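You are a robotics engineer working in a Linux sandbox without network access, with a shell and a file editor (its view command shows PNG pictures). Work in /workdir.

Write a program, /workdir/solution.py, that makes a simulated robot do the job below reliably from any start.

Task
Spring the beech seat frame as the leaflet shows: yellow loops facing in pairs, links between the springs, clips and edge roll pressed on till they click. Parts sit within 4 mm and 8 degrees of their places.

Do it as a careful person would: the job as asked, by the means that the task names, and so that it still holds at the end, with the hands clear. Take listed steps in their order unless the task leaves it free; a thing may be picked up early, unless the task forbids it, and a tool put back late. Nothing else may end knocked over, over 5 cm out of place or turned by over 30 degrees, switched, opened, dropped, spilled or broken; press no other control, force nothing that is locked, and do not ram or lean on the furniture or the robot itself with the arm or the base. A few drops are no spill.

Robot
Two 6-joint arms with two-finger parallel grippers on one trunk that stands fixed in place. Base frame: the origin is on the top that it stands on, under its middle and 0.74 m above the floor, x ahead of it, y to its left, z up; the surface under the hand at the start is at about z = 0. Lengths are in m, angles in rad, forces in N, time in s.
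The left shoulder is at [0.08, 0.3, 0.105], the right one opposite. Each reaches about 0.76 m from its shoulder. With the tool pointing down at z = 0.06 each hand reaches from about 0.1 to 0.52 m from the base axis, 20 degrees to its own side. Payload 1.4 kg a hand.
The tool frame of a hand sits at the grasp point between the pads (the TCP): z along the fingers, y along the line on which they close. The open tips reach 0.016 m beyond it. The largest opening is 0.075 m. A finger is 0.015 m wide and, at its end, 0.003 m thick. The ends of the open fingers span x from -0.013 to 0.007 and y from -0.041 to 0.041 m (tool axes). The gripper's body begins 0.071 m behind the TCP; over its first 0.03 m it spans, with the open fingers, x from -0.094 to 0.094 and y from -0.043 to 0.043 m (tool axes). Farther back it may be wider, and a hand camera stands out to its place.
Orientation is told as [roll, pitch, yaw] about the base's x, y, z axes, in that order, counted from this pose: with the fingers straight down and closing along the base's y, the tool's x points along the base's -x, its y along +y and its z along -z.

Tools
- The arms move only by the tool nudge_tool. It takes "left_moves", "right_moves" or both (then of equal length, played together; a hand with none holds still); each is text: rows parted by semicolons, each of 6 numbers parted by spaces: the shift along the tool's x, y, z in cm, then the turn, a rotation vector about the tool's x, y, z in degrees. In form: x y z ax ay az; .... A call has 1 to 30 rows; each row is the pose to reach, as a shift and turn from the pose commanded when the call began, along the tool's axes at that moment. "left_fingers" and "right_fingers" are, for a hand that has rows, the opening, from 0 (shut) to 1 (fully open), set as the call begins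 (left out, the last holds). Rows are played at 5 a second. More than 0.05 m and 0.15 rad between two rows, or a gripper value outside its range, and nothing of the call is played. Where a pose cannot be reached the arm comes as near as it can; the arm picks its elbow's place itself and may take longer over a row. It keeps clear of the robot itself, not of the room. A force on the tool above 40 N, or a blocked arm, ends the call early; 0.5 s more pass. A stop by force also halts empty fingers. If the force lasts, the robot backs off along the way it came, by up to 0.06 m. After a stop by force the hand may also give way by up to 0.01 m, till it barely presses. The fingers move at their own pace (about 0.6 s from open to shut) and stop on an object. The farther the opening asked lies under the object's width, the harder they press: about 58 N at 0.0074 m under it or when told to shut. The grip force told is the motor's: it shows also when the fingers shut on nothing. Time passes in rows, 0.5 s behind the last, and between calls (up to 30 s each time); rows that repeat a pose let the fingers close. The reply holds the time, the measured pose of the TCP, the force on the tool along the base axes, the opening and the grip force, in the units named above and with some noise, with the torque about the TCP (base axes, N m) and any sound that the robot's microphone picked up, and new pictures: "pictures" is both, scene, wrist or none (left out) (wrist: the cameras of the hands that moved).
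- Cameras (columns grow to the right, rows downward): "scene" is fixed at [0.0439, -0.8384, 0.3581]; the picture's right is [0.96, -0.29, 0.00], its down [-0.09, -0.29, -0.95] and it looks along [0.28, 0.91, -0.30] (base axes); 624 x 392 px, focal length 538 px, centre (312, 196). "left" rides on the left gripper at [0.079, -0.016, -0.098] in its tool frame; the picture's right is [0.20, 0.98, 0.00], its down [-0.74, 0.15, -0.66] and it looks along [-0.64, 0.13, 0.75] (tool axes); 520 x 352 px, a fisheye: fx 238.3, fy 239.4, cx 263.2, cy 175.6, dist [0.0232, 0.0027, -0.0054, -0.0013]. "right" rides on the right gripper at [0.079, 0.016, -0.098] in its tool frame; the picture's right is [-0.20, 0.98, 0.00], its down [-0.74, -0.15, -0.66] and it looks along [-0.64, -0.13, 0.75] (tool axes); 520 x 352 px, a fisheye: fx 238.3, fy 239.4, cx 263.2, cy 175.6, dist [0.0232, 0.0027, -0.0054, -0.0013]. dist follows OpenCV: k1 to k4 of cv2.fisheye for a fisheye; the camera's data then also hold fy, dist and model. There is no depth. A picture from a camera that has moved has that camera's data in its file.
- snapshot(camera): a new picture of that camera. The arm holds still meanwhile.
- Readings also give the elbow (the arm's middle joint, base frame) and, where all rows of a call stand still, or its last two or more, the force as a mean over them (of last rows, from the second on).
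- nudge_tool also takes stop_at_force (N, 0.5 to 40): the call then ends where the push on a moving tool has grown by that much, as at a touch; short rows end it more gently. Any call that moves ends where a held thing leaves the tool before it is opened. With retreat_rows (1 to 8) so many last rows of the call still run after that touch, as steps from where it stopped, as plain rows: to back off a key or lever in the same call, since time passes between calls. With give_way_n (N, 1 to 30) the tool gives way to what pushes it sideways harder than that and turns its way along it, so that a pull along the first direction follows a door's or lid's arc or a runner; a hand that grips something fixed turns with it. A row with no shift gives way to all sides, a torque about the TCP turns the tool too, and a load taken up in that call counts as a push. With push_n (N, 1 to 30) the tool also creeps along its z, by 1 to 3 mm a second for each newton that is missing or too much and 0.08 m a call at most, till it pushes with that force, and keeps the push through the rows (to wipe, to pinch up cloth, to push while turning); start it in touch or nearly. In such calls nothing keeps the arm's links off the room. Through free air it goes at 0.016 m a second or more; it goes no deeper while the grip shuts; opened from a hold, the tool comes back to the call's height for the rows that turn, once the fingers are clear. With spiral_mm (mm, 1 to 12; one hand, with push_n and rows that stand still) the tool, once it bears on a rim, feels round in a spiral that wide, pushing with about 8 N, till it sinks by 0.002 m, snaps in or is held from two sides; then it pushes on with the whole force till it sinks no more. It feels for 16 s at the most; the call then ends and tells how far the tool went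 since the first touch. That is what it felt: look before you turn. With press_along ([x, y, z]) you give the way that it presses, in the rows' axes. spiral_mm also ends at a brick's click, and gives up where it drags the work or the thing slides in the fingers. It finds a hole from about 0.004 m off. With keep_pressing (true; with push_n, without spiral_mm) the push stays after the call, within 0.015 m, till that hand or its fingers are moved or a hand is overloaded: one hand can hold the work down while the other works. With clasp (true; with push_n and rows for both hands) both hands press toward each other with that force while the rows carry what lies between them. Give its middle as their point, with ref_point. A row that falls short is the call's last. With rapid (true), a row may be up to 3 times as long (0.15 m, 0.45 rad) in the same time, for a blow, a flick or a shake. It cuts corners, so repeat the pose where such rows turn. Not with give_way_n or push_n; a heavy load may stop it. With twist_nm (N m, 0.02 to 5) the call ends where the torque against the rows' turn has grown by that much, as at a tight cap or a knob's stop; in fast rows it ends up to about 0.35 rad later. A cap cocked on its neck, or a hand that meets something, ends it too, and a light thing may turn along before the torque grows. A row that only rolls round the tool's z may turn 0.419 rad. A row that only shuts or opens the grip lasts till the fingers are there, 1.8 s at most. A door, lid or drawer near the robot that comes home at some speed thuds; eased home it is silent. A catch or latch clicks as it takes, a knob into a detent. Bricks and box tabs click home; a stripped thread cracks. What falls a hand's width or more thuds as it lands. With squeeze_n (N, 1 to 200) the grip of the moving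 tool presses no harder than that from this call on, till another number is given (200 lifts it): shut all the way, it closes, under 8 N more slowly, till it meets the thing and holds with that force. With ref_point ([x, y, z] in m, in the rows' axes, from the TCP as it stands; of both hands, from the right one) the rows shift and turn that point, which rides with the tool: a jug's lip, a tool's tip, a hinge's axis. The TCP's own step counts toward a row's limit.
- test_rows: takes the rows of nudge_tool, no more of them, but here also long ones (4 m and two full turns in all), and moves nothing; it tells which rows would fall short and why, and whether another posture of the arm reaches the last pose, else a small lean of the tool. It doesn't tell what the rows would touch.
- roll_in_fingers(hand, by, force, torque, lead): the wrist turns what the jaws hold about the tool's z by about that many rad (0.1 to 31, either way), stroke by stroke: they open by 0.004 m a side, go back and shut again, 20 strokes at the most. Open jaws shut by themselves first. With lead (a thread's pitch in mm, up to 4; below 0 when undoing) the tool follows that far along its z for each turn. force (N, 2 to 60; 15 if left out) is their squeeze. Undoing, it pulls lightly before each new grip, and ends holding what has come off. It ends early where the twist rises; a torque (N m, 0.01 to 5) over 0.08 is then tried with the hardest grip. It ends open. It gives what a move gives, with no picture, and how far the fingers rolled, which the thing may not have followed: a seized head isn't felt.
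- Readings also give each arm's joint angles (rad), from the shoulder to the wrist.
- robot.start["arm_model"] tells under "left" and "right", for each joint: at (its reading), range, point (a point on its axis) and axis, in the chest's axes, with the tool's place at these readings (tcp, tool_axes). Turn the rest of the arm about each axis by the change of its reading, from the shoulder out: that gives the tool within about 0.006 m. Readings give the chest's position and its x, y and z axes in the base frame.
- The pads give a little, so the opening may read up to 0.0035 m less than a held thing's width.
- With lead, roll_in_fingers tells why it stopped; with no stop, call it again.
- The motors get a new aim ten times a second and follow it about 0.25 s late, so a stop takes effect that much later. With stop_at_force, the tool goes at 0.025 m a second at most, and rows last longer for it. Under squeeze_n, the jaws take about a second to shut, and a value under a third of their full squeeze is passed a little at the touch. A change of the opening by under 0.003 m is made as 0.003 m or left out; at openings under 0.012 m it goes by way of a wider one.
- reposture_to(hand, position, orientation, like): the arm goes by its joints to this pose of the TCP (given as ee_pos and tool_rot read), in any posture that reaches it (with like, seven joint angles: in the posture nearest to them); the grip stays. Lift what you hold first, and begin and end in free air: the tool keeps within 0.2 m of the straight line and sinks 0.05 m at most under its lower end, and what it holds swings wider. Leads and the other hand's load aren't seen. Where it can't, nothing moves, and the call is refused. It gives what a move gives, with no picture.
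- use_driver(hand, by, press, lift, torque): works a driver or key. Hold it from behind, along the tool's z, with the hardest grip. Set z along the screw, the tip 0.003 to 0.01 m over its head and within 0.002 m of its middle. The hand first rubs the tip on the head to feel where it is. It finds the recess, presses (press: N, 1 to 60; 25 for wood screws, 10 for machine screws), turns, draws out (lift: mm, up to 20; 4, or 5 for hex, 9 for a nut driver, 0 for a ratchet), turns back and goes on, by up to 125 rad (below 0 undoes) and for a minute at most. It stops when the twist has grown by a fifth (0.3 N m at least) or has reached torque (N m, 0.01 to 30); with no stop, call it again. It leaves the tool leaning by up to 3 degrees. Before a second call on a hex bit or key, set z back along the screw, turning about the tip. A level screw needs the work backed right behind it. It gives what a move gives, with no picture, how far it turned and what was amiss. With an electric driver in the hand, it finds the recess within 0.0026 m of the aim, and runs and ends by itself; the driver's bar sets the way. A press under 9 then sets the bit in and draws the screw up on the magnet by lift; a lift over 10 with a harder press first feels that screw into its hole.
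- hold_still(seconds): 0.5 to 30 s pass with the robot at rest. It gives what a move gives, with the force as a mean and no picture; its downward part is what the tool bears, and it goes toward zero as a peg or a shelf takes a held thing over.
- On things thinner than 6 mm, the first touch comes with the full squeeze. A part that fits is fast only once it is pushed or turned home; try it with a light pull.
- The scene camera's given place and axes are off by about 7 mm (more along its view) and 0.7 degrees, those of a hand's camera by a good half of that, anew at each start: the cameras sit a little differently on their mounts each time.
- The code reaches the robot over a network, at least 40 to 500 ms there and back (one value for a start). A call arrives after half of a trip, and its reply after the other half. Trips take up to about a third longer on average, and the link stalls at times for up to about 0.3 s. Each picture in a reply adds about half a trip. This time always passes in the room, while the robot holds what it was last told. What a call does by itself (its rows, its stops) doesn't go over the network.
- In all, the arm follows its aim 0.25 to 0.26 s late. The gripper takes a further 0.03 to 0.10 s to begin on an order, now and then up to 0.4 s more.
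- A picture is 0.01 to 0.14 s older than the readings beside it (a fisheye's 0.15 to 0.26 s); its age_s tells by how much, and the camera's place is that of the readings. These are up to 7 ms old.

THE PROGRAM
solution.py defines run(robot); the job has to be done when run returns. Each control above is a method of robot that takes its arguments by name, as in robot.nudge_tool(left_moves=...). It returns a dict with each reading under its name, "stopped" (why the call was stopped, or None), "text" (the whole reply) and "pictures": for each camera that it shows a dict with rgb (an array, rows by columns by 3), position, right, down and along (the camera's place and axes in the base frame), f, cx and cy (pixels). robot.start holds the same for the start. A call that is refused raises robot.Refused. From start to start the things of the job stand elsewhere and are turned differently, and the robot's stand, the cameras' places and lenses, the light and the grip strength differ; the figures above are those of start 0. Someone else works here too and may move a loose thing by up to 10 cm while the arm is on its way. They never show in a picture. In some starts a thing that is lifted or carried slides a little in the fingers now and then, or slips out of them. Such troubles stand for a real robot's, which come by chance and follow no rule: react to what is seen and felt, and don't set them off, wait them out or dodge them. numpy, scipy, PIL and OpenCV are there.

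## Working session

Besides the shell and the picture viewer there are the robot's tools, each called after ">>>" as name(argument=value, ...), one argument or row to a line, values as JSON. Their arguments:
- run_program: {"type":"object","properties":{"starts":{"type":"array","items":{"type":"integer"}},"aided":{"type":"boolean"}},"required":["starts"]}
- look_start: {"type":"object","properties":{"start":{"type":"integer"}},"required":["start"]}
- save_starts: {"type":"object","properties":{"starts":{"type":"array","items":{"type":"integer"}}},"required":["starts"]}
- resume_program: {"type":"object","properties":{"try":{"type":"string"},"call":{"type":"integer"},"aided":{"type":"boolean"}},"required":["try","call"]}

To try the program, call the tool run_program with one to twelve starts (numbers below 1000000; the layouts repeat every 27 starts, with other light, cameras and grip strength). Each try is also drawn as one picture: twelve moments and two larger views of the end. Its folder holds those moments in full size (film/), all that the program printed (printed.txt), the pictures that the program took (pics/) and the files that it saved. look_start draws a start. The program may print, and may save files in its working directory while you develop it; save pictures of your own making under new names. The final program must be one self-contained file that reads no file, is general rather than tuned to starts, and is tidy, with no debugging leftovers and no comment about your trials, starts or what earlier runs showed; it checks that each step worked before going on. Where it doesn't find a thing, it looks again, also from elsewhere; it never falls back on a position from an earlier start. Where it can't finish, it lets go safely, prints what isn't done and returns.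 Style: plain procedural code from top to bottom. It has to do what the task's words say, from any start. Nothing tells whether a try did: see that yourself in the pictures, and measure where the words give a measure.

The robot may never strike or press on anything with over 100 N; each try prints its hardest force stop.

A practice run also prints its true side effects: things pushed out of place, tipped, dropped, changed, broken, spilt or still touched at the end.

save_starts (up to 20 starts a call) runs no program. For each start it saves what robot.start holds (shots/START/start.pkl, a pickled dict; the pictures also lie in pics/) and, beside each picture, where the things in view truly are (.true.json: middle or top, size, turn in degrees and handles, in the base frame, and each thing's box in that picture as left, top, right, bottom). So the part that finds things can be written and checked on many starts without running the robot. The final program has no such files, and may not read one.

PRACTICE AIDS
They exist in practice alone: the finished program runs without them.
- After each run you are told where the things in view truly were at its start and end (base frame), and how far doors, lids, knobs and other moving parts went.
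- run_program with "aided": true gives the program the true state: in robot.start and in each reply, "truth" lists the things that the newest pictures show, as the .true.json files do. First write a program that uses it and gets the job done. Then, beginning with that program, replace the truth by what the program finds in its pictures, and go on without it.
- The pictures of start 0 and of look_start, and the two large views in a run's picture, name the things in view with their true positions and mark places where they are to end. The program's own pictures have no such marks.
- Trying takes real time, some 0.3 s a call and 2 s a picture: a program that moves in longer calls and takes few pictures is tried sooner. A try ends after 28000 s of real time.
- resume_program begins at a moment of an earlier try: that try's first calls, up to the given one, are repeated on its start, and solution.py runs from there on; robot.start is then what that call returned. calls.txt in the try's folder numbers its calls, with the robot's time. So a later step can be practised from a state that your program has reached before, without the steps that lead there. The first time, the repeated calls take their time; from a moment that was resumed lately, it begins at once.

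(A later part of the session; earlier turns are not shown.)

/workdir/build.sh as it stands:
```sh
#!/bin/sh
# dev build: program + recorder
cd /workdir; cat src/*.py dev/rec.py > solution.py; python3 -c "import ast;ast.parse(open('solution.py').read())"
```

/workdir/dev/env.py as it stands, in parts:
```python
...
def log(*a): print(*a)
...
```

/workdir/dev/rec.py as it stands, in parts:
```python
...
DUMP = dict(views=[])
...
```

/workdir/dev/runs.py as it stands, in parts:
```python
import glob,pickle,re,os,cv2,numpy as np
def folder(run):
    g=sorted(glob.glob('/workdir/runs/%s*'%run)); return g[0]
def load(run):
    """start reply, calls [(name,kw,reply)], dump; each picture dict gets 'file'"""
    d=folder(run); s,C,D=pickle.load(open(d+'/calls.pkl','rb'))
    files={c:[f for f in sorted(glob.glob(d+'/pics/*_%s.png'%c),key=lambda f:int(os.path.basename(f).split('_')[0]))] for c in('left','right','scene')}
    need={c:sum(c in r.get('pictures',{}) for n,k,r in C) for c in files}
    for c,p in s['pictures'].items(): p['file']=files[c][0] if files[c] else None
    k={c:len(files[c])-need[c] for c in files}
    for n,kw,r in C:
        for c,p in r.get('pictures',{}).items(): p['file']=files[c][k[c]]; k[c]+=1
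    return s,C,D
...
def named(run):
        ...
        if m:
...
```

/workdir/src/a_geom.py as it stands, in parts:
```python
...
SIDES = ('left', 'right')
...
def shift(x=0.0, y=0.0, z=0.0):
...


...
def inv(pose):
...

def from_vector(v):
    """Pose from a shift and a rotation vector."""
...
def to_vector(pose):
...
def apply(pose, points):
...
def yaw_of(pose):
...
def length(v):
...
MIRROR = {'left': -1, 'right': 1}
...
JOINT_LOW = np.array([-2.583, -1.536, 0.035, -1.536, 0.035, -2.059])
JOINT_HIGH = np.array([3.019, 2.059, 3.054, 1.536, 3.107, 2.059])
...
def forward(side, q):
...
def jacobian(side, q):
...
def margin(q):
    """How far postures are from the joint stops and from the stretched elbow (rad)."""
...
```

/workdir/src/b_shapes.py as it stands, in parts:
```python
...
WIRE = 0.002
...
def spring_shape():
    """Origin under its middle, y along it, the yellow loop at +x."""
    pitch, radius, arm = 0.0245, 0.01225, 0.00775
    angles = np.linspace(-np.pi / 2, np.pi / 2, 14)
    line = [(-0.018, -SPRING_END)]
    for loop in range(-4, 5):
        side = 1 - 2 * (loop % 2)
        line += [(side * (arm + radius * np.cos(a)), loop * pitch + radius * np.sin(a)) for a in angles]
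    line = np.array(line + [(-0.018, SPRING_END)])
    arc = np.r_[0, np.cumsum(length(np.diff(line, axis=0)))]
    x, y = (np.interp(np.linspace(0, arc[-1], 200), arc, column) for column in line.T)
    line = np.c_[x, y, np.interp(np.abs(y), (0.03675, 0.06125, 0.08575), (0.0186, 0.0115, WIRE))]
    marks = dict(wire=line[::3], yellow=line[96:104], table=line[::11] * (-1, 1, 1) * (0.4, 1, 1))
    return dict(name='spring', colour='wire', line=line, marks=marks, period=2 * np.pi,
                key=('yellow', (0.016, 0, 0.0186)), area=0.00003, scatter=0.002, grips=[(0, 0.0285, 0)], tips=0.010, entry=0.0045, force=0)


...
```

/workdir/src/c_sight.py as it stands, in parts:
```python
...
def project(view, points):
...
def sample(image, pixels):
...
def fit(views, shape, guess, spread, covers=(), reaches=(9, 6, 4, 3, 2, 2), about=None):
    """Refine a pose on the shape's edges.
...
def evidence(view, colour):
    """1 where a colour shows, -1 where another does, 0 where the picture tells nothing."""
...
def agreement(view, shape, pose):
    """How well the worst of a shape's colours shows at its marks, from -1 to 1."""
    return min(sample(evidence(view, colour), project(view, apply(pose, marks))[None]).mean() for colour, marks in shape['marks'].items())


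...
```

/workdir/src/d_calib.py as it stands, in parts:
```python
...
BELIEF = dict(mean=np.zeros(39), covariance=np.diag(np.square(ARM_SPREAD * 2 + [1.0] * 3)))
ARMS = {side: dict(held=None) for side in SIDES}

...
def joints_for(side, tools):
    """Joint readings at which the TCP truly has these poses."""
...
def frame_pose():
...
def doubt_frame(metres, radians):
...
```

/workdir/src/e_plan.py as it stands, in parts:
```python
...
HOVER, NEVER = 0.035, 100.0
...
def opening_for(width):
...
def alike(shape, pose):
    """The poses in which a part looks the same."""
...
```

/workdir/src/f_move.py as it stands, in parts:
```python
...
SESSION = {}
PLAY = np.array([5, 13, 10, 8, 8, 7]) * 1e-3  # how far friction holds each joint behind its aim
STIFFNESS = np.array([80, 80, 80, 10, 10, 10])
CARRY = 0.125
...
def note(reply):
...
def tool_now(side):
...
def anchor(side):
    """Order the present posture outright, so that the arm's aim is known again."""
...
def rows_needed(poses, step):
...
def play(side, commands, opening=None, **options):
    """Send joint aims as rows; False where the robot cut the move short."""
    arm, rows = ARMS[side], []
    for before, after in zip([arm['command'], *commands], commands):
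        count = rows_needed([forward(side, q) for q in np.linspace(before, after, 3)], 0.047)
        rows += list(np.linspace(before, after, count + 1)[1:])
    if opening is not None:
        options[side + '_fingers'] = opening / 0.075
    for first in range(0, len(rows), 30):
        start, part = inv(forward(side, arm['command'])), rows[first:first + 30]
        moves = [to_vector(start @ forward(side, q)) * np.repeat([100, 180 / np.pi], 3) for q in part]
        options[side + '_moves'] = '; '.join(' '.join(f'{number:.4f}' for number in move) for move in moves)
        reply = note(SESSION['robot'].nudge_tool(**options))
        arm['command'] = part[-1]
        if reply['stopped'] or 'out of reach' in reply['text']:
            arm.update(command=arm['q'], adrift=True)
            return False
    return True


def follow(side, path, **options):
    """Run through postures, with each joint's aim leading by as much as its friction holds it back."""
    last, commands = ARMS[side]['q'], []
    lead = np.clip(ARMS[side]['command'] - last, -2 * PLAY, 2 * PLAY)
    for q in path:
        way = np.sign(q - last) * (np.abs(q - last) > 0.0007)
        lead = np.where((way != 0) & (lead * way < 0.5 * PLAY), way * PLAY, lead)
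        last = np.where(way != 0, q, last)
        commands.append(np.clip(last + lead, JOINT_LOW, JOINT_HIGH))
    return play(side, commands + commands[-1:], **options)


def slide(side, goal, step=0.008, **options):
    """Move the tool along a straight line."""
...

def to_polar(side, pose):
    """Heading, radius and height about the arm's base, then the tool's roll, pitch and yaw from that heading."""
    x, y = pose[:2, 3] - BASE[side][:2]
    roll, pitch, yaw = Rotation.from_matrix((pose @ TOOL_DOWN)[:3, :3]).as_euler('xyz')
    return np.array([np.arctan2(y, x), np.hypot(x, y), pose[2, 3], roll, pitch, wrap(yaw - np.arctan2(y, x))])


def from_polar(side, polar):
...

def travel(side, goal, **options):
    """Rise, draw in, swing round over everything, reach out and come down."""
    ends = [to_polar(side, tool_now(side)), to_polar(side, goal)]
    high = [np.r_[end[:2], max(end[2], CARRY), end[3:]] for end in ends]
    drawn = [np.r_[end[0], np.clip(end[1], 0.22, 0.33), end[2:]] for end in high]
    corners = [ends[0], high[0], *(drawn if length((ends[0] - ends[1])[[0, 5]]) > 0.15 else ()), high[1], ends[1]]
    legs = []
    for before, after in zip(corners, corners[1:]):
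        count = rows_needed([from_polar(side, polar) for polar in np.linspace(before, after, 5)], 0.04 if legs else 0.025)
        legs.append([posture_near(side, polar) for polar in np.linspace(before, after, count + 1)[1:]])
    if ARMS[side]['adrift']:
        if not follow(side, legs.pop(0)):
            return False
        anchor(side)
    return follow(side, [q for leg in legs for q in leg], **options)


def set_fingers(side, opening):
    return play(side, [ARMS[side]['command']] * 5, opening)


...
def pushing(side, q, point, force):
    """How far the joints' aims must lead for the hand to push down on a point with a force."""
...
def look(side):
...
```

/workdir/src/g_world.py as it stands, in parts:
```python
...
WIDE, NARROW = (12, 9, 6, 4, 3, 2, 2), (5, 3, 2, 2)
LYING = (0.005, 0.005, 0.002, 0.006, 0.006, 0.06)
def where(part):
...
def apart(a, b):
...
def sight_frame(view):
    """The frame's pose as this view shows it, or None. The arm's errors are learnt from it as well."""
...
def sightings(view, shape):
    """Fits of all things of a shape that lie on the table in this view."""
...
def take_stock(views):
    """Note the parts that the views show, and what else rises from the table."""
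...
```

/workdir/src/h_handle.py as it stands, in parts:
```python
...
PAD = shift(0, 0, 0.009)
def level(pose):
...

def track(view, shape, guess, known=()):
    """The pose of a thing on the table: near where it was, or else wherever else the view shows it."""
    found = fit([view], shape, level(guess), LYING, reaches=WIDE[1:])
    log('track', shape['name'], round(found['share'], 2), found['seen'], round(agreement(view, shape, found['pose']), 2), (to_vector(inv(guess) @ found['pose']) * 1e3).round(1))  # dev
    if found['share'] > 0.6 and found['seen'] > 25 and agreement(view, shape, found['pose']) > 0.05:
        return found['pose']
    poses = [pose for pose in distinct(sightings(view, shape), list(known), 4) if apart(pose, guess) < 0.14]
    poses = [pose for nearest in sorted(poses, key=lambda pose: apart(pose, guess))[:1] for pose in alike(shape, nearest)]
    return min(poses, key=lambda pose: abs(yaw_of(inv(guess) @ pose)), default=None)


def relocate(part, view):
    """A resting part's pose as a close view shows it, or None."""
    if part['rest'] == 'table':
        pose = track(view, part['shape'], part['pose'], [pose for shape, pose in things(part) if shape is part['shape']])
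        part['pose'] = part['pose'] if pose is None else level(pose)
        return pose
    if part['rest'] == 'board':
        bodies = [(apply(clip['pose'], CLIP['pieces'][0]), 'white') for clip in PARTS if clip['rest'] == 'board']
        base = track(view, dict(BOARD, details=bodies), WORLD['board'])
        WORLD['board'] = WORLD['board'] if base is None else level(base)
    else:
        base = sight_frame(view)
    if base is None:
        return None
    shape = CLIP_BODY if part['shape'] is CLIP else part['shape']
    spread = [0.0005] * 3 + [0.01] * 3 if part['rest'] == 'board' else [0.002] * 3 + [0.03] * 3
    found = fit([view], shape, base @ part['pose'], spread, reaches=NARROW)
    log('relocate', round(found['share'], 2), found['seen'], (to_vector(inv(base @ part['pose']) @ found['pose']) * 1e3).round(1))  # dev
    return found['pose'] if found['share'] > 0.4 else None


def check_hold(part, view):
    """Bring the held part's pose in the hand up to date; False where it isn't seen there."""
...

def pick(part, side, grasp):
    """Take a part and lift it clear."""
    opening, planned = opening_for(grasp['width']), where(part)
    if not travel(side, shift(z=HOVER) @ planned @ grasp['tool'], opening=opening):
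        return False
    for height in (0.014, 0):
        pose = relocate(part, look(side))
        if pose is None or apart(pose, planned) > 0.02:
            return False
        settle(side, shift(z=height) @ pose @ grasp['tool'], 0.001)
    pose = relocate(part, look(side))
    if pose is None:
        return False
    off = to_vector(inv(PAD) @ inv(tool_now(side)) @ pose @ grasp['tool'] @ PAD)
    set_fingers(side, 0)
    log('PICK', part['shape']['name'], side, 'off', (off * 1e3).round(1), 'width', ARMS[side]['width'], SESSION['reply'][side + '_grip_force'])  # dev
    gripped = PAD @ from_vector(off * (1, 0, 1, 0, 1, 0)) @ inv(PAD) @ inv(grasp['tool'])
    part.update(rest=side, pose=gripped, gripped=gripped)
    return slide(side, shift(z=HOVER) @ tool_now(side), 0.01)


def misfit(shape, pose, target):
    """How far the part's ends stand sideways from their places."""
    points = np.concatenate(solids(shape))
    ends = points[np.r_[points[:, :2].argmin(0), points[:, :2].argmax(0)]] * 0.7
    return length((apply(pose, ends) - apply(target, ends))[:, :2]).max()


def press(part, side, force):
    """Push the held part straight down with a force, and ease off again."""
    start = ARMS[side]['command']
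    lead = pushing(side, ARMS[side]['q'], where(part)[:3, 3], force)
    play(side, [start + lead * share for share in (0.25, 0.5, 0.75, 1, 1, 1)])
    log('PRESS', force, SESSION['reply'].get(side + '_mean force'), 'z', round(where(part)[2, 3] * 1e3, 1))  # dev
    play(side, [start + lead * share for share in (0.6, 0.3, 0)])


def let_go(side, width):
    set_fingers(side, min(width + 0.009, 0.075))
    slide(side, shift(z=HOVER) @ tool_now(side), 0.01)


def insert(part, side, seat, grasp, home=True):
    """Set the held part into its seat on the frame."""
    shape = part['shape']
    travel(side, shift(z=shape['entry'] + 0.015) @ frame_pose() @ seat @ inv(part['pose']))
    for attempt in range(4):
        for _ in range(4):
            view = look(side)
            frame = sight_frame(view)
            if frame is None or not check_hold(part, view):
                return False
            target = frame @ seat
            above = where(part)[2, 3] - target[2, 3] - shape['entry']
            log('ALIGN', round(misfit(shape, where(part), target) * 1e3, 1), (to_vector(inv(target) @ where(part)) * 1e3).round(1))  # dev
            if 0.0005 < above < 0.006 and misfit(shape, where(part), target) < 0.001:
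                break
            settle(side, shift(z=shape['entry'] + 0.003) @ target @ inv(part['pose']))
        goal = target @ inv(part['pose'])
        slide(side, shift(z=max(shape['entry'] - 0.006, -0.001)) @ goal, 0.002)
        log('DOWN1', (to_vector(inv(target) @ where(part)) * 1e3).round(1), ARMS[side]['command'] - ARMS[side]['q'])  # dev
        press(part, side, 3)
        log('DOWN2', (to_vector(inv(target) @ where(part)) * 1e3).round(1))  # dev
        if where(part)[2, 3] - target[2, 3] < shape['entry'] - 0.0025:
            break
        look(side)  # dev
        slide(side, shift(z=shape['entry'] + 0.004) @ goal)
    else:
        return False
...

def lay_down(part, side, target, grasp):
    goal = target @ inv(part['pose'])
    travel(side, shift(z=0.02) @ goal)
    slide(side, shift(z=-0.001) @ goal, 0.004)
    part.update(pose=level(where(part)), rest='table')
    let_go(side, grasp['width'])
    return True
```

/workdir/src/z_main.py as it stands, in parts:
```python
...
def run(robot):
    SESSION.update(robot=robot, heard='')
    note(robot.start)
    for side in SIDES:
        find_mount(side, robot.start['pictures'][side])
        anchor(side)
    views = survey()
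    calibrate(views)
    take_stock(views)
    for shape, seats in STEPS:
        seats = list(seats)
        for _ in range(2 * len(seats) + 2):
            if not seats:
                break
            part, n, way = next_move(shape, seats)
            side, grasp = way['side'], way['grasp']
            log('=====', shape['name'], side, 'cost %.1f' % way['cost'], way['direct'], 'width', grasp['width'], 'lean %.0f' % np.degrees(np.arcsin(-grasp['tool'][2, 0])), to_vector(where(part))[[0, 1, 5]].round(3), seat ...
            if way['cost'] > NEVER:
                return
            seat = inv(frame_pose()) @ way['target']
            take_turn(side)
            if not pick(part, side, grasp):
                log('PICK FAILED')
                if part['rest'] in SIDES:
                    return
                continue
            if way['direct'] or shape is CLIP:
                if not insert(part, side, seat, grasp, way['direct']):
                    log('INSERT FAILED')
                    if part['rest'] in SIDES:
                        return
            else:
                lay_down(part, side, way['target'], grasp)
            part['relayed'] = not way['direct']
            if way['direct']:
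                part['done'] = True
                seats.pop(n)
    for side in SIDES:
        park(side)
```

```bash
cd /workdir; python3 - <<'E'
s=open('src/b_shapes.py').read()
s=s.replace("np.interp(np.abs(y), (0.03675, 0.06125, 0.08575), (0.0186, 0.0115, WIRE))","np.interp(np.abs(y), (0.041, 0.049, 0.0735, 0.086), (0.0186, 0.0168, 0.0059, WIRE))").replace("0.0245, 0.01225, 0.00775","0.0245, 0.01225, 0.0076")
open('src/b_shapes.py','w').write(s)
E
cat > tmp/exp_dither.py <<'E'

SIGN=np.array([1,1,-1,-1,1,1.])
STRATS={0:None,1:(0,(2,1.6,1.3,1.1,.9,.7,.5),1),2:(1.5,(1.5,1.3,1.1,.9,.7,.5),1),3:(2,(2,1.7,1.4,1.2,1,.8,.6),1),4:(0,(1.5,1.3,1.1,.95,.8,.65,.5),2),5:(1.2,(1.2,1,.8,.6),1),6:(0,(2.4,2.2,2,1.8,1.6,1.45,1.3,1.15,1,.85,.7),1)}
def run(robot):
    SESSION.update(robot=robot, heard=''); note(robot.start)
    rng=np.random.default_rng(int(robot.start['left_ee_pos'][0]*1e4)); side=SIDES[rng.integers(2)]; anchor(side); out=DUMP['out']=[]
    for pi,(r,lean,yaw) in enumerate([(0.25,0,0.5),(0.42,0,-1.2),(0.52,-0.6,0),(0.17,0.35,0)]):
        home=from_polar(side,(-MIRROR[side]*1.2,r,0.13,0,lean,yaw)); travel(side,home)
        for trial in range(4):
            for k,st in STRATS.items():
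                slide(side,shift(z=0.02)@home); base=shift(z=0.02)@home
                for sc in (0,1):
                    goal=shift(*rng.normal(size=3)*0.0015)@home@from_vector(np.r_[0,0,0,rng.normal(size=3)*0.005])
                    if st is None: slide(side,goal)
                    else:
                        a,tail,rep=st; qa,qb=joints_for(side,base),joints_for(side,goal)
                        path=list(np.linspace(qa,qb,7)[1:]) if sc==0 else []
                        amps=[a]*len(path)+list(tail); path+=[qb]*len(tail); cm=[]
                        for j,(q,amp) in enumerate(zip(path,amps)): cm+=[q+(-1)**j*amp*SIGN*PLAY]*(rep if amp else 1)
                        play(side,cm+[qb])
                    base=goal; T=tool_now(side)
                    out.append((pi,k,sc,T[:3,3]-goal[:3,3],to_vector(T@inv(goal))[3:],ARMS[side]['q']-joints_for(side,goal)))
E
python3 - <<'E'
exec(open('/workdir/dev/env.py').read())
for h in SIDES:
  for r,lean,yaw in [(0.25,0,0.5),(0.42,0,-1.2),(0.52,-0.6,0),(0.17,0.35,0)]:
    T=from_polar(h,(0,r,0.13,0,lean,yaw)); q=joints_for(h,T); print(h,margin(q),margin(joints_for(h,shift(z=.02)@T)),[(jacobian(h,q)@(PLAY*s)*1e3).round(1) for s in ([1,1,-1,-1,1,1],[1,1,-1,1,-1,1])])
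E
```

```text
left 0.19919983912852568 0.11956028265281415 [array([ 4.7,  0.1, -1.3,  8.3, -4.4,  2. ]), array([ 1. , -2.8, -0.4, -8.8, 10.4,  2. ])]
left -0.06380741152168401 -0.1870840834823233 [array([ 3.8, -1.3, -2.8,  7.5, -5.7,  2. ]), array([-0.3, -3.5, -3.1, -6.9, 11.7,  2. ])]
left 0.6410853268617247 0.5315809084462926 [array([ 4. , -1.6, -2.2,  2.7, -5. ,  5.3]), array([  0.5,  -4.2,  -3.8, -10.6,  11. ,  -3.7])]
left -0.03481723869545639 -0.11385402830551272 [array([ 4.4,  0.2, -1.7,  9.9, -5. , -1.2]), array([ 1. , -2.5,  0.3, -5.1, 11. ,  4.3])]
right 0.19919983912852568 0.11956028265281415 [array([ 4.6,  0.5, -1. , -7.6, -5.6, -2. ]), array([ 0.5,  2.9, -0.7,  7.2, 11.6, -2. ])]
right -0.06380741152168401 -0.1870840834823233 [array([ 4.1,  0.5, -3.4, -8.4, -4.2, -2. ]), array([ 0.5,  3.5, -2.5,  9. , 10.2, -2. ])]
right 0.6410853268617247 0.5315809084462926 [array([ 4. ,  1.6, -2.2, -2.7, -5. , -5.3]), array([ 0.5,  4.2, -3.8, 10.6, 11. ,  3.7])]
right -0.03481723869545639 -0.11385402830551272 [array([ 4.4, -0.2, -1.7, -9.9, -5. ,  1.2]), array([ 1. ,  2.5,  0.3,  5.1, 11. , -4.3])]
```

```bash
cd /workdir; sed -i 's/SIGN=np.array(\[1,1,-1,-1,1,1.\])/SIGN=np.array([1,1,-1,1,1,1.])/; s/(0.42,0,-1.2)/(0.39,0,-1.2)/; s/(0.17,0.35,0)/(0.2,0.25,0)/; s/1.2,r,0.13,0/1.2,r,0.10,0/' tmp/exp_dither.py; python3 - <<'E'
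exec(open('/workdir/dev/env.py').read())
h='left'
for r,lean,yaw in [(0.25,0,0.5),(0.39,0,-1.2),(0.52,-0.6,0),(0.2,0.25,0)]:
    T=from_polar(h,(0,r,0.10,0,lean,yaw)); q=joints_for(h,T); print(h,margin(q),margin(joints_for(h,shift(z=.02)@T)),[(jacobian(h,q)@(PLAY*s)*1e3).round(1) for s in ([1,1,-1,1,1,1],)])
E
cat src/[a-g]_*.py tmp/exp_dither.py dev/rec.py > solution.py
```

```text
left 0.3179419381177244 0.23881560638894772 [array([ 0.7, -0.1, -0.7,  7.2, 11.6,  2. ])]
left 0.17096678061220638 0.08757450132046563 [array([ 0.2, -0.8, -2. ,  9.1, 10.1,  2. ])]
left 0.7743335684196615 0.6890186323091461 [array([ 0.4, -1.6, -3.8,  2.7, 11. ,  5.3])]
left 0.1354140195175939 0.05669359688430897 [array([ 0.8,  0. , -0.1,  9.5, 11. , -0.2])]
```

>>> run_program(
  starts=[0,1,2,3],
)

```text
start 0: the program ran to its end; ended at 785 s after 341 calls; force stops 0; side effects: none; picture: runs/018_start0/film.png
truly, at the start (base frame, m): beech seat frame middle [0.32, 0.131, 0.022], turned 102.0 degrees; zigzag spring middle [0.255, 0.474, 0.01], turned -8.0 degrees; zigzag spring middle [0.339, 0.472, 0.01], turned 0.0 degrees; zigzag spring middle [0.431, 0.491, 0.01], turned -179.0 degrees; zigzag spring middle [0.503, 0.458, 0.01], turned -2.0 degrees; spring link middle [0.356, -0.218, 0.01], turned -91.0 degrees; spring link middle [0.413, -0.17, 0.01], turned -102.0 degrees; spring link middle [0.471, -0.177, 0.01], turned -76.0 degrees; spring link middle [0.548, -0.21, 0.01], turned 174.0 degrees; spring clip middle [0.242, -0.203, 0.019], turned -91.0 degrees; spring clip middle [0.241, -0.249, 0.019], turned -91.0 degrees; spring clip middle [0.24, -0.295, 0.019], turned -91.0 degrees; spring clip middle [0.24, -0.341, 0.019], turned -91.0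 degrees; spring clip middle [0.298, -0.204, 0.019], turned -91.0 degrees; spring clip middle [0.297, -0.25, 0.019], turned -91.0 degrees; spring clip middle [0.296, -0.296, 0.019], turned -91.0 degrees
truly, at the end (base frame, m): beech seat frame middle [0.32, 0.131, 0.022], turned 102.0 degrees; zigzag spring middle [0.255, 0.474, 0.01], turned -8.0 degrees; zigzag spring middle [0.339, 0.472, 0.01], turned 0.0 degrees; zigzag spring middle [0.431, 0.491, 0.01], turned -179.0 degrees; zigzag spring middle [0.503, 0.458, 0.01], turned -2.0 degrees; spring link middle [0.356, -0.218, 0.01], turned -91.0 degrees; spring link middle [0.413, -0.17, 0.01], turned -102.0 degrees; spring link middle [0.471, -0.177, 0.01], turned -76.0 degrees; spring link middle [0.548, -0.21, 0.01], turned 174.0 degrees; spring clip middle [0.242, -0.203, 0.019], turned -91.0 degrees; spring clip middle [0.241, -0.249, 0.019], turned -91.0 degrees; spring clip middle [0.24, -0.295, 0.019], turned -91.0 degrees; spring clip middle [0.24, -0.341, 0.019], turned -91.0 degrees; spring clip middle [0.298, -0.204, 0.019], turned -91.0 degrees; spring clip middle [0.297, -0.25, 0.019], turned -91.0 degrees; spring clip middle [0.296, -0.296, 0.019], turned -91.0 degrees

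start 1: the program ran to its end; ended at 812 s after 341 calls; force stops 0; side effects: none; picture: runs/018_start1/film.png
truly, at the start (base frame, m): beech seat frame middle [0.319, 0.194, 0.022], turned 0.0 degrees; zigzag spring middle [0.142, 0.558, 0.01], turned -28.0 degrees; zigzag spring middle [0.318, 0.569, 0.01], turned -30.0 degrees; zigzag spring middle [0.435, 0.607, 0.01], turned 0.0 degrees; zigzag spring middle [0.557, 0.591, 0.01], turned -5.0 degrees; spring link middle [0.427, -0.071, 0.01], turned 103.0 degrees; spring link middle [0.443, -0.211, 0.01], turned -123.0 degrees; spring link middle [0.566, -0.114, 0.01], turned 27.0 degrees; spring link middle [0.489, -0.097, 0.01], turned -86.0 degrees; spring clip middle [0.209, -0.061, 0.019], turned -79.0 degrees; spring clip middle [0.218, -0.106, 0.019], turned -79.0 degrees; spring clip middle [0.227, -0.151, 0.019], turned -79.0 degrees; spring clip middle [0.236, -0.196, 0.019], turned -79.0 degrees; spring clip middle [0.264, -0.05, 0.019], turned -79.0 degrees; spring clip middle [0.273, -0.095, 0.019], turned -79.0 degrees; spring clip middle [0.282, -0.14, 0.019], turned -79.0 degrees
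truly, at the end (base frame, m): beech seat frame middle [0.319, 0.194, 0.022], turned 0.0 degrees; zigzag spring middle [0.142, 0.558, 0.01], turned -28.0 degrees; zigzag spring middle [0.318, 0.569, 0.01], turned -30.0 degrees; zigzag spring middle [0.435, 0.607, 0.01], turned 0.0 degrees; zigzag spring middle [0.557, 0.591, 0.01], turned -5.0 degrees; spring link middle [0.427, -0.071, 0.01], turned 103.0 degrees; spring link middle [0.566, -0.114, 0.01], turned 27.0 degrees; spring link middle [0.489, -0.097, 0.01], turned -86.0 degrees; spring clip middle [0.209, -0.061, 0.019], turned -79.0 degrees; spring clip middle [0.218, -0.106, 0.019], turned -79.0 degrees; spring clip middle [0.227, -0.151, 0.019], turned -79.0 degrees; spring clip middle [0.236, -0.196, 0.019], turned -79.0 degrees; spring clip middle [0.264, -0.05, 0.019], turned -79.0 degrees; spring clip middle [0.273, -0.095, 0.019], turned -79.0 degrees; spring clip middle [0.282, -0.14, 0.019], turned -79.0 degrees; spring clip middle [0.291, -0.185, 0.019], turned -79.0 degrees

start 2: the program ran to its end; ended at 830 s after 341 calls; force stops 0; side effects: none; picture: runs/018_start2/film.png
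truly, at the start (base frame, m): beech seat frame middle [0.357, 0.053, 0.022], turned -91.0 degrees; zigzag spring middle [0.216, 0.365, 0.01], turned -7.0 degrees; zigzag spring middle [0.303, 0.374, 0.01], turned 2.0 degrees; zigzag spring middle [0.393, 0.375, 0.01], turned -9.0 degrees; zigzag spring middle [0.484, 0.408, 0.01], turned 2.0 degrees; spring link middle [0.399, -0.253, 0.01], turned -60.0 degrees; spring link middle [0.345, -0.4, 0.01], turned 41.0 degrees; spring link middle [0.478, -0.305, 0.01], turned 117.0 degrees; spring link middle [0.542, -0.28, 0.01], turned -53.0 degrees; spring clip middle [0.19, -0.272, 0.019], turned -89.0 degrees; spring clip middle [0.191, -0.318, 0.019], turned -89.0 degrees; spring clip middle [0.192, -0.364, 0.019], turned -89.0 degrees; spring clip middle [0.193, -0.41, 0.019], turned -89.0 degrees; spring clip middle [0.246, -0.271, 0.019], turned -89.0 degrees; spring clip middle [0.247, -0.317, 0.019], turned -89.0 degrees; spring clip middle [0.248, -0.363, 0.019], turned -89.0 degrees
truly, at the end (base frame, m): beech seat frame middle [0.357, 0.053, 0.022], turned -91.0 degrees; zigzag spring middle [0.216, 0.365, 0.01], turned -7.0 degrees; zigzag spring middle [0.303, 0.374, 0.01], turned 2.0 degrees; zigzag spring middle [0.393, 0.375, 0.01], turned -9.0 degrees; zigzag spring middle [0.484, 0.408, 0.01], turned 2.0 degrees; spring link middle [0.399, -0.253, 0.01], turned -60.0 degrees; spring link middle [0.345, -0.4, 0.01], turned 41.0 degrees; spring link middle [0.478, -0.305, 0.01], turned 117.0 degrees; spring link middle [0.542, -0.28, 0.01], turned -53.0 degrees; spring clip middle [0.19, -0.272, 0.019], turned -89.0 degrees; spring clip middle [0.191, -0.318, 0.019], turned -89.0 degrees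; spring clip middle [0.192, -0.364, 0.019], turned -89.0 degrees; spring clip middle [0.193, -0.41, 0.019], turned -89.0 degrees; spring clip middle [0.246, -0.271, 0.019], turned -89.0 degrees; spring clip middle [0.247, -0.317, 0.019], turned -89.0 degrees; spring clip middle [0.248, -0.363, 0.019], turned -89.0 degrees

start 3: the program ran to its end; ended at 811 s after 341 calls; force stops 0; side effects: none; picture: runs/018_start3/film.png
truly, at the start (base frame, m): beech seat frame middle [0.345, 0.027, 0.022], turned -91.0 degrees; zigzag spring middle [0.153, 0.339, 0.01], turned 0.0 degrees; zigzag spring middle [0.299, 0.374, 0.01], turned 12.0 degrees; zigzag spring middle [0.397, 0.348, 0.01], turned -5.0 degrees; zigzag spring middle [0.498, 0.416, 0.01], turned 8.0 degrees; spring link middle [0.367, -0.301, 0.01], turned 156.0 degrees; spring link middle [0.555, -0.373, 0.01], turned -88.0 degrees; spring link middle [0.596, -0.237, 0.01], turned -85.0 degrees; spring link middle [0.493, -0.283, 0.01], turned -68.0 degrees; spring clip middle [0.208, -0.269, 0.019], turned -111.0 degrees; spring clip middle [0.192, -0.312, 0.019], turned -111.0 degrees; spring clip middle [0.176, -0.355, 0.019], turned -111.0 degrees; spring clip middle [0.159, -0.398, 0.019], turned -111.0 degrees; spring clip middle [0.261, -0.289, 0.019], turned -111.0 degrees; spring clip middle [0.244, -0.332, 0.019], turned -111.0 degrees; spring clip middle [0.228, -0.375, 0.019], turned -111.0 degrees
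truly, at the end (base frame, m): beech seat frame middle [0.345, 0.027, 0.022], turned -91.0 degrees; zigzag spring middle [0.153, 0.339, 0.01], turned 0.0 degrees; zigzag spring middle [0.299, 0.374, 0.01], turned 12.0 degrees; zigzag spring middle [0.397, 0.348, 0.01], turned -5.0 degrees; zigzag spring middle [0.498, 0.416, 0.01], turned 8.0 degrees; spring link middle [0.367, -0.301, 0.01], turned 156.0 degrees; spring link middle [0.555, -0.373, 0.01], turned -88.0 degrees; spring link middle [0.596, -0.237, 0.01], turned -85.0 degrees; spring link middle [0.493, -0.283, 0.01], turned -68.0 degrees; spring clip middle [0.208, -0.269, 0.019], turned -111.0 degrees; spring clip middle [0.192, -0.312, 0.019], turned -111.0 degrees; spring clip middle [0.176, -0.355, 0.019], turned -111.0 degrees; spring clip middle [0.159, -0.398, 0.019], turned -111.0 degrees; spring clip middle [0.261, -0.289, 0.019], turned -111.0 degrees; spring clip middle [0.244, -0.332, 0.019], turned -111.0 degrees; spring clip middle [0.228, -0.375, 0.019], turned -111.0 degrees
```

```bash
cd /workdir; cat > tmp/m2.py <<'E'
exec(open('/workdir/dev/env.py').read())
O=[]
for st in range(4):
    s,C,D=runs.load(sys.argv[1]+'_start%d'%st); O+=[(st,)+o for o in D['out']]; print(os.popen('grep -c TEXT runs/%s_start%d/log.txt'%(sys.argv[1],st)).read().strip(),end=' ')
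print()
for k in sorted({o[2] for o in O}):
  for sc in (0,1):
    X=[o for o in O if o[2]==k and o[3]==sc]; p=np.array([o[4] for o in X])*1e3; r=np.array([o[5] for o in X])*1e3; q=np.array([o[6] for o in X])*1e3
    print(k,sc,'lat rms %.2f p90 %.2f max %.2f'%(np.sqrt((p[:,:2]**2).sum(1).mean()),np.percentile(length(p[:,:2]),90),length(p[:,:2]).max()),'z %.2f+-%.2f'%(p[:,2].mean(),p[:,2].std()),'rot',r.std(0).round(1),'q',q.mean(0).round(1),q.std(0).round(1))
for k in (1,3,6):
 for pi in range(4):
    X=[o for o in O if o[2]==k and o[1]==pi]; p=np.array([o[4] for o in X])*1e3; q=np.array([o[6] for o in X])*1e3
    print(k,'post',pi,'lat rms %.2f'%np.sqrt((p[:,:2]**2).sum(1).mean()),'z %.2f+-%.2f'%(p[:,2].mean(),p[:,2].std()),q.mean(0).round(1),q.std(0).round(1))
E
python3 tmp/m2.py 018
```

```text
0 0 0 0 
0 0 lat rms 1.56 p90 2.18 max 2.90 z -0.92+-1.89 rot [7.5 2.5 2.9] q [ 0.3  2.8  0.   5.1 -0.3  0.3] [2.1 3.7 6.  5.  2.4 3. ]
0 1 lat rms 1.47 p90 2.23 max 3.73 z -1.19+-1.97 rot [5.6 3.  3.1] q [ 0.1  1.8  2.2 -0.1 -0.2  0.4] [2.1 3.9 6.1 4.6 2.5 2.7]
1 0 lat rms 0.99 p90 1.55 max 1.92 z -1.02+-1.46 rot [5.5 2.  2.3] q [0.1 2.9 0.2 2.6 0.2 0.2] [1.8 3.  3.8 3.1 1.7 1.9]
1 1 lat rms 0.85 p90 1.23 max 2.42 z -1.33+-1.54 rot [5.9 2.  2.3] q [ 0.7  4.  -0.   1.8  0.8  0.7] [1.6 3.2 3.8 3.2 1.6 1.8]
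2 0 lat rms 1.02 p90 1.49 max 2.03 z -0.44+-1.44 rot [4.5 1.8 2.2] q [ 0.2  1.6 -0.7  3.6  0.2  0.3] [1.7 3.4 3.9 3.4 1.3 2. ]
2 1 lat rms 1.06 p90 1.57 max 2.76 z -0.87+-1.72 rot [4.9 2.4 2.5] q [0.5 2.4 0.2 2.  0.7 0.3] [2.1 4.  4.1 3.  2.2 1.9]
3 0 lat rms 0.96 p90 1.34 max 1.82 z -0.24+-0.85 rot [3.  1.4 2.3] q [ 0.5  1.  -0.1  2.3 -0.   0.2] [1.6 2.1 4.2 3.4 1.5 2.1]
3 1 lat rms 0.93 p90 1.36 max 1.85 z -0.84+-1.29 rot [4.8 2.3 2.2] q [0.7 2.4 0.3 1.5 0.3 0.1] [1.5 3.2 4.3 3.4 1.8 2.2]
4 0 lat rms 1.06 p90 1.57 max 2.38 z -0.99+-1.31 rot [4.8 2.1 1.9] q [0.7 2.5 0.2 2.2 0.3 1. ] [1.6 3.1 4.9 3.8 1.6 2.3]
4 1 lat rms 0.99 p90 1.54 max 2.72 z -0.76+-1.27 rot [4.8 1.8 2.4] q [ 0.6  2.6 -0.5  2.3  0.6  0.7] [2.  3.2 4.5 3.4 1.6 1.9]
5 0 lat rms 1.06 p90 1.43 max 2.66 z -0.22+-1.78 rot [5.  2.6 2.6] q [ 0.1  1.5 -1.7  4.4 -0.1  0.2] [2.  3.7 4.  3.3 1.7 2.1]
5 1 lat rms 1.08 p90 1.61 max 2.30 z -0.88+-2.13 rot [5.6 2.9 2.6] q [-0.   2.3  0.   2.   0.6  0.2] [2.4 5.5 5.3 4.4 2.3 2.4]
6 0 lat rms 1.00 p90 1.45 max 1.92 z -0.91+-0.89 rot [4.1 1.6 2.2] q [0.4 2.6 0.1 2.2 0.4 0.5] [1.8 2.4 3.8 3.  1.6 2.1]
6 1 lat rms 0.92 p90 1.34 max 2.03 z -0.91+-1.12 rot [4.5 1.5 2.3] q [0.4 2.5 0.1 2.  0.6 0.1] [1.6 2.8 4.7 3.4 1.3 2.3]
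1 post 0 lat rms 0.72 z -0.74+-0.48 [1.  2.8 0.6 1.  1.1 0.4] [2.  2.  2.2 1.8 1.4 1.8]
1 post 1 lat rms 1.02 z -1.60+-1.24 [0.2 4.2 0.5 1.9 0.6 0.2] [1.7 3.6 3.8 3.5 1.7 2. ]
1 post 2 lat rms 1.04 z -2.24+-2.10 [ 0.   3.9 -0.1  3.1  0.5  0.5] [1.2 3.9 4.9 3.7 2.  1.6]
1 post 3 lat rms 0.87 z -0.12+-0.59 [ 0.5  2.8 -0.6  3.  -0.2  0.7] [1.8 2.5 3.8 3.1 1.4 2.1]
3 post 0 lat rms 0.95 z -0.52+-0.39 [1.1 1.5 1.1 1.5 0.4 0.2] [1.4 1.8 2.2 2.  1.4 2.4]
3 post 1 lat rms 0.95 z -0.35+-1.15 [ 0.9  1.4 -0.5  1.9  0.7 -0.2] [1.5 3.4 5.1 4.  2.1 2. ]
3 post 2 lat rms 0.91 z -1.25+-1.58 [ 0.   2.3 -0.2  1.8 -0.2  0.2] [1.2 3.4 5.  4.3 1.5 1.8]
3 post 3 lat rms 0.96 z -0.03+-0.62 [ 0.3  1.6  0.   2.6 -0.1  0.5] [1.8 2.2 4.  2.9 1.2 2.5]
6 post 0 lat rms 0.94 z -0.69+-0.37 [ 0.6  1.6  1.7  1.2  0.7 -0.1] [1.5 1.5 1.9 1.7 1.3 2.1]
6 post 1 lat rms 0.92 z -1.00+-0.84 [0.1 2.7 0.2 1.6 0.8 0.4] [1.6 2.4 4.6 3.  1.2 2.5]
6 post 2 lat rms 0.99 z -1.85+-1.17 [ 0.1  4.2 -1.7  3.5  0.2  0.4] [1.3 2.7 5.1 4.3 1.9 1.7]
6 post 3 lat rms 0.99 z -0.10+-0.53 [0.8 1.7 0.  2.2 0.2 0.7] [2.  2.8 4.2 2.6 1.3 2.4]
```

```bash
cd /workdir
cat > tmp/m3.py <<'E'
exec(open('/workdir/dev/env.py').read())
for st in range(4):
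    s,C,D=runs.load('018_start%d'%st); O=[o for o in D['out'] if o[1] in (1,3,4,6)]
    a=np.array([o[3] for o in O if o[2]==0])*1e3; b=np.array([o[3] for o in O if o[2]==1])*1e3
    print(st,'rms a',np.sqrt((a**2).mean(0)),'b',np.sqrt((b**2).mean(0)),'b-a',np.sqrt(((b-a)**2).mean(0)),'b-a/2',np.sqrt(((b-a/2)**2).mean(0)))
    for pi in range(4): print('   ',pi,np.mean([o[3] for o in O if o[0]==pi],0)*1e3,np.std([o[3] for o in O if o[0]==pi],0)*1e3,np.mean([o[5] for o in O if o[0]==pi],0)*1e3)
E
python3 tmp/m3.py
```

```text
0 rms a [0.51 0.9  1.26] b [0.52 0.73 1.3 ] b-a [0.61 0.94 1.58] b-a/2 [0.51 0.71 1.3 ]
    0 [ 0.08 -0.79 -0.54] [0.4  0.6  0.52] [1.57 1.26 1.39 1.38 0.56 0.39]
    1 [ 0.12 -0.67 -0.37] [0.57 0.69 1.18] [ 1.5   2.73 -2.15  4.28  1.19  1.35]
    2 [ 0.05 -0.28 -1.32] [0.49 0.57 1.58] [ 0.45  4.69 -4.43  5.41  0.39 -0.36]
    3 [-0.44 -0.26 -0.01] [0.34 0.56 0.45] [-0.98  3.34 -1.53  3.58  0.46 -1.  ]
1 rms a [0.57 0.71 1.87] b [0.56 0.69 1.95] b-a [0.66 0.78 1.52] b-a/2 [0.54 0.64 1.48]
    0 [-0.14  0.36 -0.71] [0.43 0.38 0.4 ] [0.64 2.4  0.93 0.49 1.   0.89]
    1 [-0.21 -0.01 -1.73] [0.49 0.51 1.12] [-0.29  5.36 -1.04  1.08  0.56  0.06]
    2 [-0.51  0.47 -2.31] [0.62 0.67 2.04] [-0.61  4.28 -0.33  2.98  0.2   1.12]
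    3 [ 0.22  0.8  -0.14] [0.33 0.33 0.44] [ 1.38  1.7   0.52  2.33 -0.59  2.71]
2 rms a [0.49 0.58 1.05] b [0.52 0.51 1.28] b-a [0.74 0.56 1.24] b-a/2 [0.59 0.45 1.14]
    0 [-0.04 -0.45 -0.54] [0.43 0.46 0.35] [ 0.78  2.22  0.37  1.3   0.46 -0.4 ]
    1 [-0.08 -0.22 -0.55] [0.58 0.4  0.94] [ 0.5   3.34 -2.5   3.3   1.05  0.4 ]
    2 [ 0.32 -0.46 -1.21] [0.5  0.46 1.42] [ 0.92  4.22 -4.07  5.39  0.16  0.32]
    3 [ 0.17 -0.09  0.54] [0.35 0.36 0.31] [ 0.86  3.37 -4.25  5.14  0.23  1.32]
3 rms a [0.6  1.08 1.44] b [0.61 0.96 1.92] b-a [0.77 0.59 1.34] b-a/2 [0.63 0.58 1.49]
    0 [-0.16 -0.82 -0.76] [0.4  0.42 0.41] [0.69 1.1  2.49 0.65 0.65 0.66]
    1 [-0.43 -0.74 -1.48] [0.58 0.53 0.97] [-0.1   0.82  4.96 -1.09 -0.12 -1.03]
    2 [-0.39 -0.72 -2.21] [0.66 0.49 1.49] [-0.21  1.28  4.83 -1.24  0.17  0.77]
    3 [-0.21 -1.25 -0.66] [0.36 0.44 0.32] [ 1.14 -1.05  5.3  -0.77 -0.2   0.  ]
```

```bash
cd /workdir; python3 - <<'E'
s=open('src/f_move.py').read()
s=s.replace("""PLAY = np.array([5, 13, 10, 8, 8, 7]) * 1e-3  # how far friction holds each joint behind its aim
""","""SHAKE = np.array([5, 13, -10, 8, 8, 7]) * 1e-3  # how far friction holds each joint behind its aim
FADE = (2, 1.7, 1.4, 1.2, 1, 0.8, 0.6, 0)
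""")
a=s.index("    for first in range(0, len(rows), 30):"); b=s.index("        moves = [")
s=s[:a]+"""    for part in np.array_split(rows, (len(rows) + 29) // 30):
        start = inv(forward(side, arm['command']))
"""+s[b:]
a=s.index("def follow("); b=s.index("def to_polar")
s=s[:a]+'''def follow(side, path, shaken, fade=FADE, **options):
    """Run through postures. The aims of the last ones swing to and fro, and then ever less, which frees the joints of their friction."""
    sizes = np.r_[np.zeros(len(path) - shaken), np.full(shaken, 2), fade]
    swings = np.outer(sizes * (-1.0) ** np.arange(len(sizes), 0, -1), SHAKE)
    aims = np.array([*path, *[path[-1]] * len(fade)]) - ARMS[side]['sag'] + swings
    return play(side, np.clip(aims, JOINT_LOW, JOINT_HIGH), **options)


def line(side, start, goal, step):
    """Postures along a straight line."""
    change, count = to_vector(inv(start) @ goal), rows_needed([start, goal], step)
    return list(joints_for(side, np.array([start @ from_vector(change * (k + 1) / count) for k in range(count)])))


def slide(side, *goals, step=0.004, **options):
    """Move the tool exactly along straight lines."""
    path = [q for start, goal in zip([tool_now(side), *goals], goals) for q in line(side, start, goal, step)]
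    return follow(side, path, len(path), **options)


def lift(side, height=HOVER):
    return slide(side, shift(z=height) @ tool_now(side), step=0.007, fade=(0,))


def learn_sag(side, goal):
    """Take part of the miss at a pose in free air for the arm's sag."""
    ARMS[side]['sag'] = np.clip(ARMS[side]['sag'] + 0.35 * (ARMS[side]['q'] - joints_for(side, goal)), -0.008, 0.008)


'''+s[b:]
a=s.index("    if ARMS[side]['adrift']:"); b=s.index("def set_fingers")
s=s[:a]+'''    if ARMS[side]['adrift']:
        if not follow(side, legs.pop(0), 0, (0,)):
            return False
        anchor(side)
    return follow(side, [q for leg in legs for q in leg], 0, FADE if exact else (0,), **options)


'''+s[b:]
s=s.replace("def travel(side, goal, **options):","def travel(side, goal, exact=False, **options):")
open('src/f_move.py','w').write(s)

s=open('src/d_calib.py').read()
s=s.replace("dict(held=None)","dict(sag=np.zeros(6))")
open('src/d_calib.py','w').write(s)

s=open('src/c_sight.py').read()
s=s.replace('''    """How well the worst of a shape's colours shows at its marks, from -1 to 1."""
    return min(sample(evidence(view, colour), project(view, apply(pose, marks))[None]).mean() for colour, marks in shape['marks'].items())''','''    """How well a shape's colours show at its marks, from -1 to 1."""
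    return np.mean([sample(evidence(view, colour), project(view, apply(pose, marks))[None]).mean() for colour, marks in shape['marks'].items()])''')
open('src/c_sight.py','w').write(s)

s=open('src/h_handle.py').read()
a=s.index("def track("); b=s.index("def relocate")
s=s[:a]+'''def track(view, shape, guess, known=()):
    """The pose of a thing on the table: where it was, or wherever else near there the view shows it better."""
    finds = [fit([view], shape, level(guess), LYING, reaches=WIDE[1:])]
    finds += [found for found in sightings(view, shape) if apart(found['pose'], guess) < 0.14]
    for found in finds:
        found['score'] = agreement(view, shape, found['pose'])
    log('track', shape['name'], [(round(f['share'], 2), int(f['seen']), round(float(f['score']), 2), round(apart(f['pose'], guess) * 1e3)) for f in finds])  # dev
    finds = [found for found in finds if found['share'] > 0.55 and found['seen'] > 25 and found['score'] > 0.1
             and all(apart(found['pose'], other) > 0.02 for other in known)]
    if not finds:
        return None
    best = max(finds, key=lambda found: found['score'] + found['share'] - 4 * apart(found['pose'], guess))
    return min(alike(shape, best['pose']), key=lambda pose: abs(yaw_of(inv(guess) @ pose)))


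'''+s[b:]
a=s.index("def pick("); b=s.index("def misfit")
s=s[:a]+'''def pick(part, side, grasp):
    """Take a part and lift it clear."""
    planned = where(part)
    hover = shift(z=HOVER) @ planned @ grasp['tool']
    if not travel(side, hover, True, opening=opening_for(grasp['width'])):
        return False
    learn_sag(side, hover)
    pose = relocate(part, look(side))
    if pose is None or apart(pose, planned) > 0.012 or abs(yaw_of(inv(planned) @ pose)) > 0.2:
        return False
    slide(side, shift(z=0.02) @ pose @ grasp['tool'], pose @ grasp['tool'], step=0.005)
    off = to_vector(inv(PAD) @ inv(tool_now(side)) @ pose @ grasp['tool'] @ PAD)
    set_fingers(side, 0)
    log('PICK', part['shape']['name'], side, 'off', (off * 1e3).round(1), 'width', ARMS[side]['width'], SESSION['reply'][side + '_grip_force'])  # dev
    gripped = PAD @ from_vector(off * (1, 0, 1, 0, 1, 0)) @ inv(PAD) @ inv(grasp['tool'])
    part.update(rest=side, pose=gripped, gripped=gripped)
    return lift(side)


'''+s[b:]
a=s.index("def press("); b=s.index("def lay_down")
s=s[:a]+'''def press(part, side, force):
    """Push the held part straight down with a force, and ease off again; True where it clicks."""
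    start, SESSION['heard'] = ARMS[side]['command'], ''
    lead = pushing(side, ARMS[side]['q'], where(part)[:3, 3], force)
    play(side, [start + lead * share for share in (0.25, 0.5, 0.75, 1, 1, 1)])
    log('PRESS', force, SESSION['reply'].get(side + '_mean force'), 'z', round(where(part)[2, 3] * 1e3, 1))  # dev
    play(side, [start + lead * share for share in (0.6, 0.3, 0)])
    return 'click' in SESSION['heard']


def let_go(side, width):
    set_fingers(side, min(width + 0.009, 0.075))
    lift(side)


def insert(part, side, seat, grasp, home=True):
    """Set the held part into its seat on the frame."""
    shape = part['shape']
    hover = shift(z=shape['entry'] + 0.012) @ frame_pose() @ seat @ inv(part['pose'])
    if not travel(side, hover, True):
        return False
    learn_sag(side, hover)
    for attempt in range(6):
        view = look(side)
        frame = sight_frame(view)
        if frame is None or not check_hold(part, view):
            return False
        target = frame @ seat
        depth = target[2, 3] + shape['entry'] - where(part)[2, 3]
        log('ALIGN', round(misfit(shape, where(part), target) * 1e3, 1), 'depth %.1f' % (depth * 1e3), (to_vector(inv(target) @ where(part)) * 1e3).round(1))  # dev
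        goal = target @ inv(part['pose'])
        if depth > 0.003 and misfit(shape, where(part), target) < 0.003:
            break
        over = shift(z=shape['entry'] + 0.004) @ goal
        if attempt:
            slide(side, shift(z=0.005) @ tool_now(side), over, shift(z=max(shape['entry'] - 0.008, -0.001)) @ goal, step=0.002)
        else:
            slide(side, over, shift(z=max(shape['entry'] - 0.008, -0.001)) @ goal, step=0.002)
    else:
        return False
    if shape['entry'] > 0.008:
        slide(side, goal, step=0.003)
        log('DOWN', (to_vector(inv(target) @ where(part)) * 1e3).round(1), ARMS[side]['command'] - ARMS[side]['q'])  # dev
    for force in (5, 10, 16, 22, 30) if shape['force'] and home else ():
        if press(part, side, force):
            break
    log('END', (to_vector(inv(target) @ where(part)) * 1e3).round(1))  # dev
    part.update(pose=inv(frame) @ where(part), rest='frame')
    let_go(side, grasp['width'])
    doubt_frame(0.001, 0.005)
    if home:
        part['pose'] = seat
    return relocate(part, look(side)) is not None


'''+s[b:]
s=s.replace("slide(side, shift(z=-0.001) @ goal, 0.004)","slide(side, shift(z=-0.001) @ goal)")
open('src/h_handle.py','w').write(s)

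s=open('src/z_main.py').read()
s=s.replace("""                seats.pop(n)
""","""                seats.pop(n)
        if seats:
            return
""").replace("range(2 * len(seats) + 2)","range(2 * len(seats) + 1)")
s=s.replace("""                log('PICK FAILED')
                if part['rest'] in SIDES:""","""                log('PICK FAILED')
                fails += 1
                if part['rest'] in SIDES or fails > 4:""").replace("    take_stock(views)\n","    take_stock(views)\n    fails = 0\n")
open('src/z_main.py','w').write(s)
E
cat tmp/dry.py | head -40; ./build.sh
```

```text
# kinematic fake robot: perfect tracking, truth from shots
import json,runpy,os,sys,pickle,numpy as np
from scipy.spatial.transform import Rotation as Ro
os.makedirs('/tmp/dry',exist_ok=True); os.chdir('/tmp/dry'); g=runpy.run_path('/workdir/solution.py')
class R:
    Refused=KeyError
    def __init__(s,n):
        T={}
        for c in('scene','left','right'):
            for t in json.load(open(f'/workdir/shots/{n}/pics/000_{c}.true.json'))['things']: T[tuple(t['centre'])]=t
        s.T=list(T.values()); F=s.T[0]['centre']; s.T.append(dict(name='edge roll',centre=[0.39,F[1]-0.22,0.013],yaw=0))
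        s.start=pickle.load(open(f'/workdir/shots/{n}/start.pkl','rb')); s.start['truth']=s.T
        s.P={h:s.pose(s.start[h+'_ee_pos'],s.start[h+'_tool_rot']) for h in('left','right')}
    def pose(s,p,r):
        P=g['shift'](*p); P[:3,:3]=Ro.from_euler('xyz',r).as_matrix(); return P@g['TOOL_DOWN']
    def reply(s):
        r=dict(s.start,stopped=None,text='time')
        for h,P in s.P.items(): r[h+'_ee_pos']=P[:3,3]; r[h+'_tool_rot']=Ro.from_matrix((P@g['TOOL_DOWN'])[:3,:3]).as_euler('xyz')
        return r
    def reposture_to(s,hand,position,orientation): s.P[hand]=s.pose(position,orientation); return s.reply()
    def nudge_tool(s,**k):
        for h in s.P:
            if h+'_moves' in k:
                rows=np.array([r.split() for r in k[h+'_moves'].split(';')],float)/np.repeat([100,180/np.pi],3); assert len(rows)<=30
                P=[np.eye(4)]+[g['from_vector'](v) for v in rows]
                for a,b in zip(P,P[1:]):
                    v=g['to_vector'](g['inv'](a)@b); assert np.linalg.norm(v[:3])<=0.05 and np.linalg.norm(v[3:])<=0.15,v
                s.P[h]=s.P[h]@P[-1]
        return s.reply()
    def __getattr__(s,n): return lambda **k: s.reply()
g['run'].__globals__['settle']=lambda *a,**k:None
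g['run'](R(int(sys.argv[1]))); print(len(g['run'].__globals__['_CALLS']))
```

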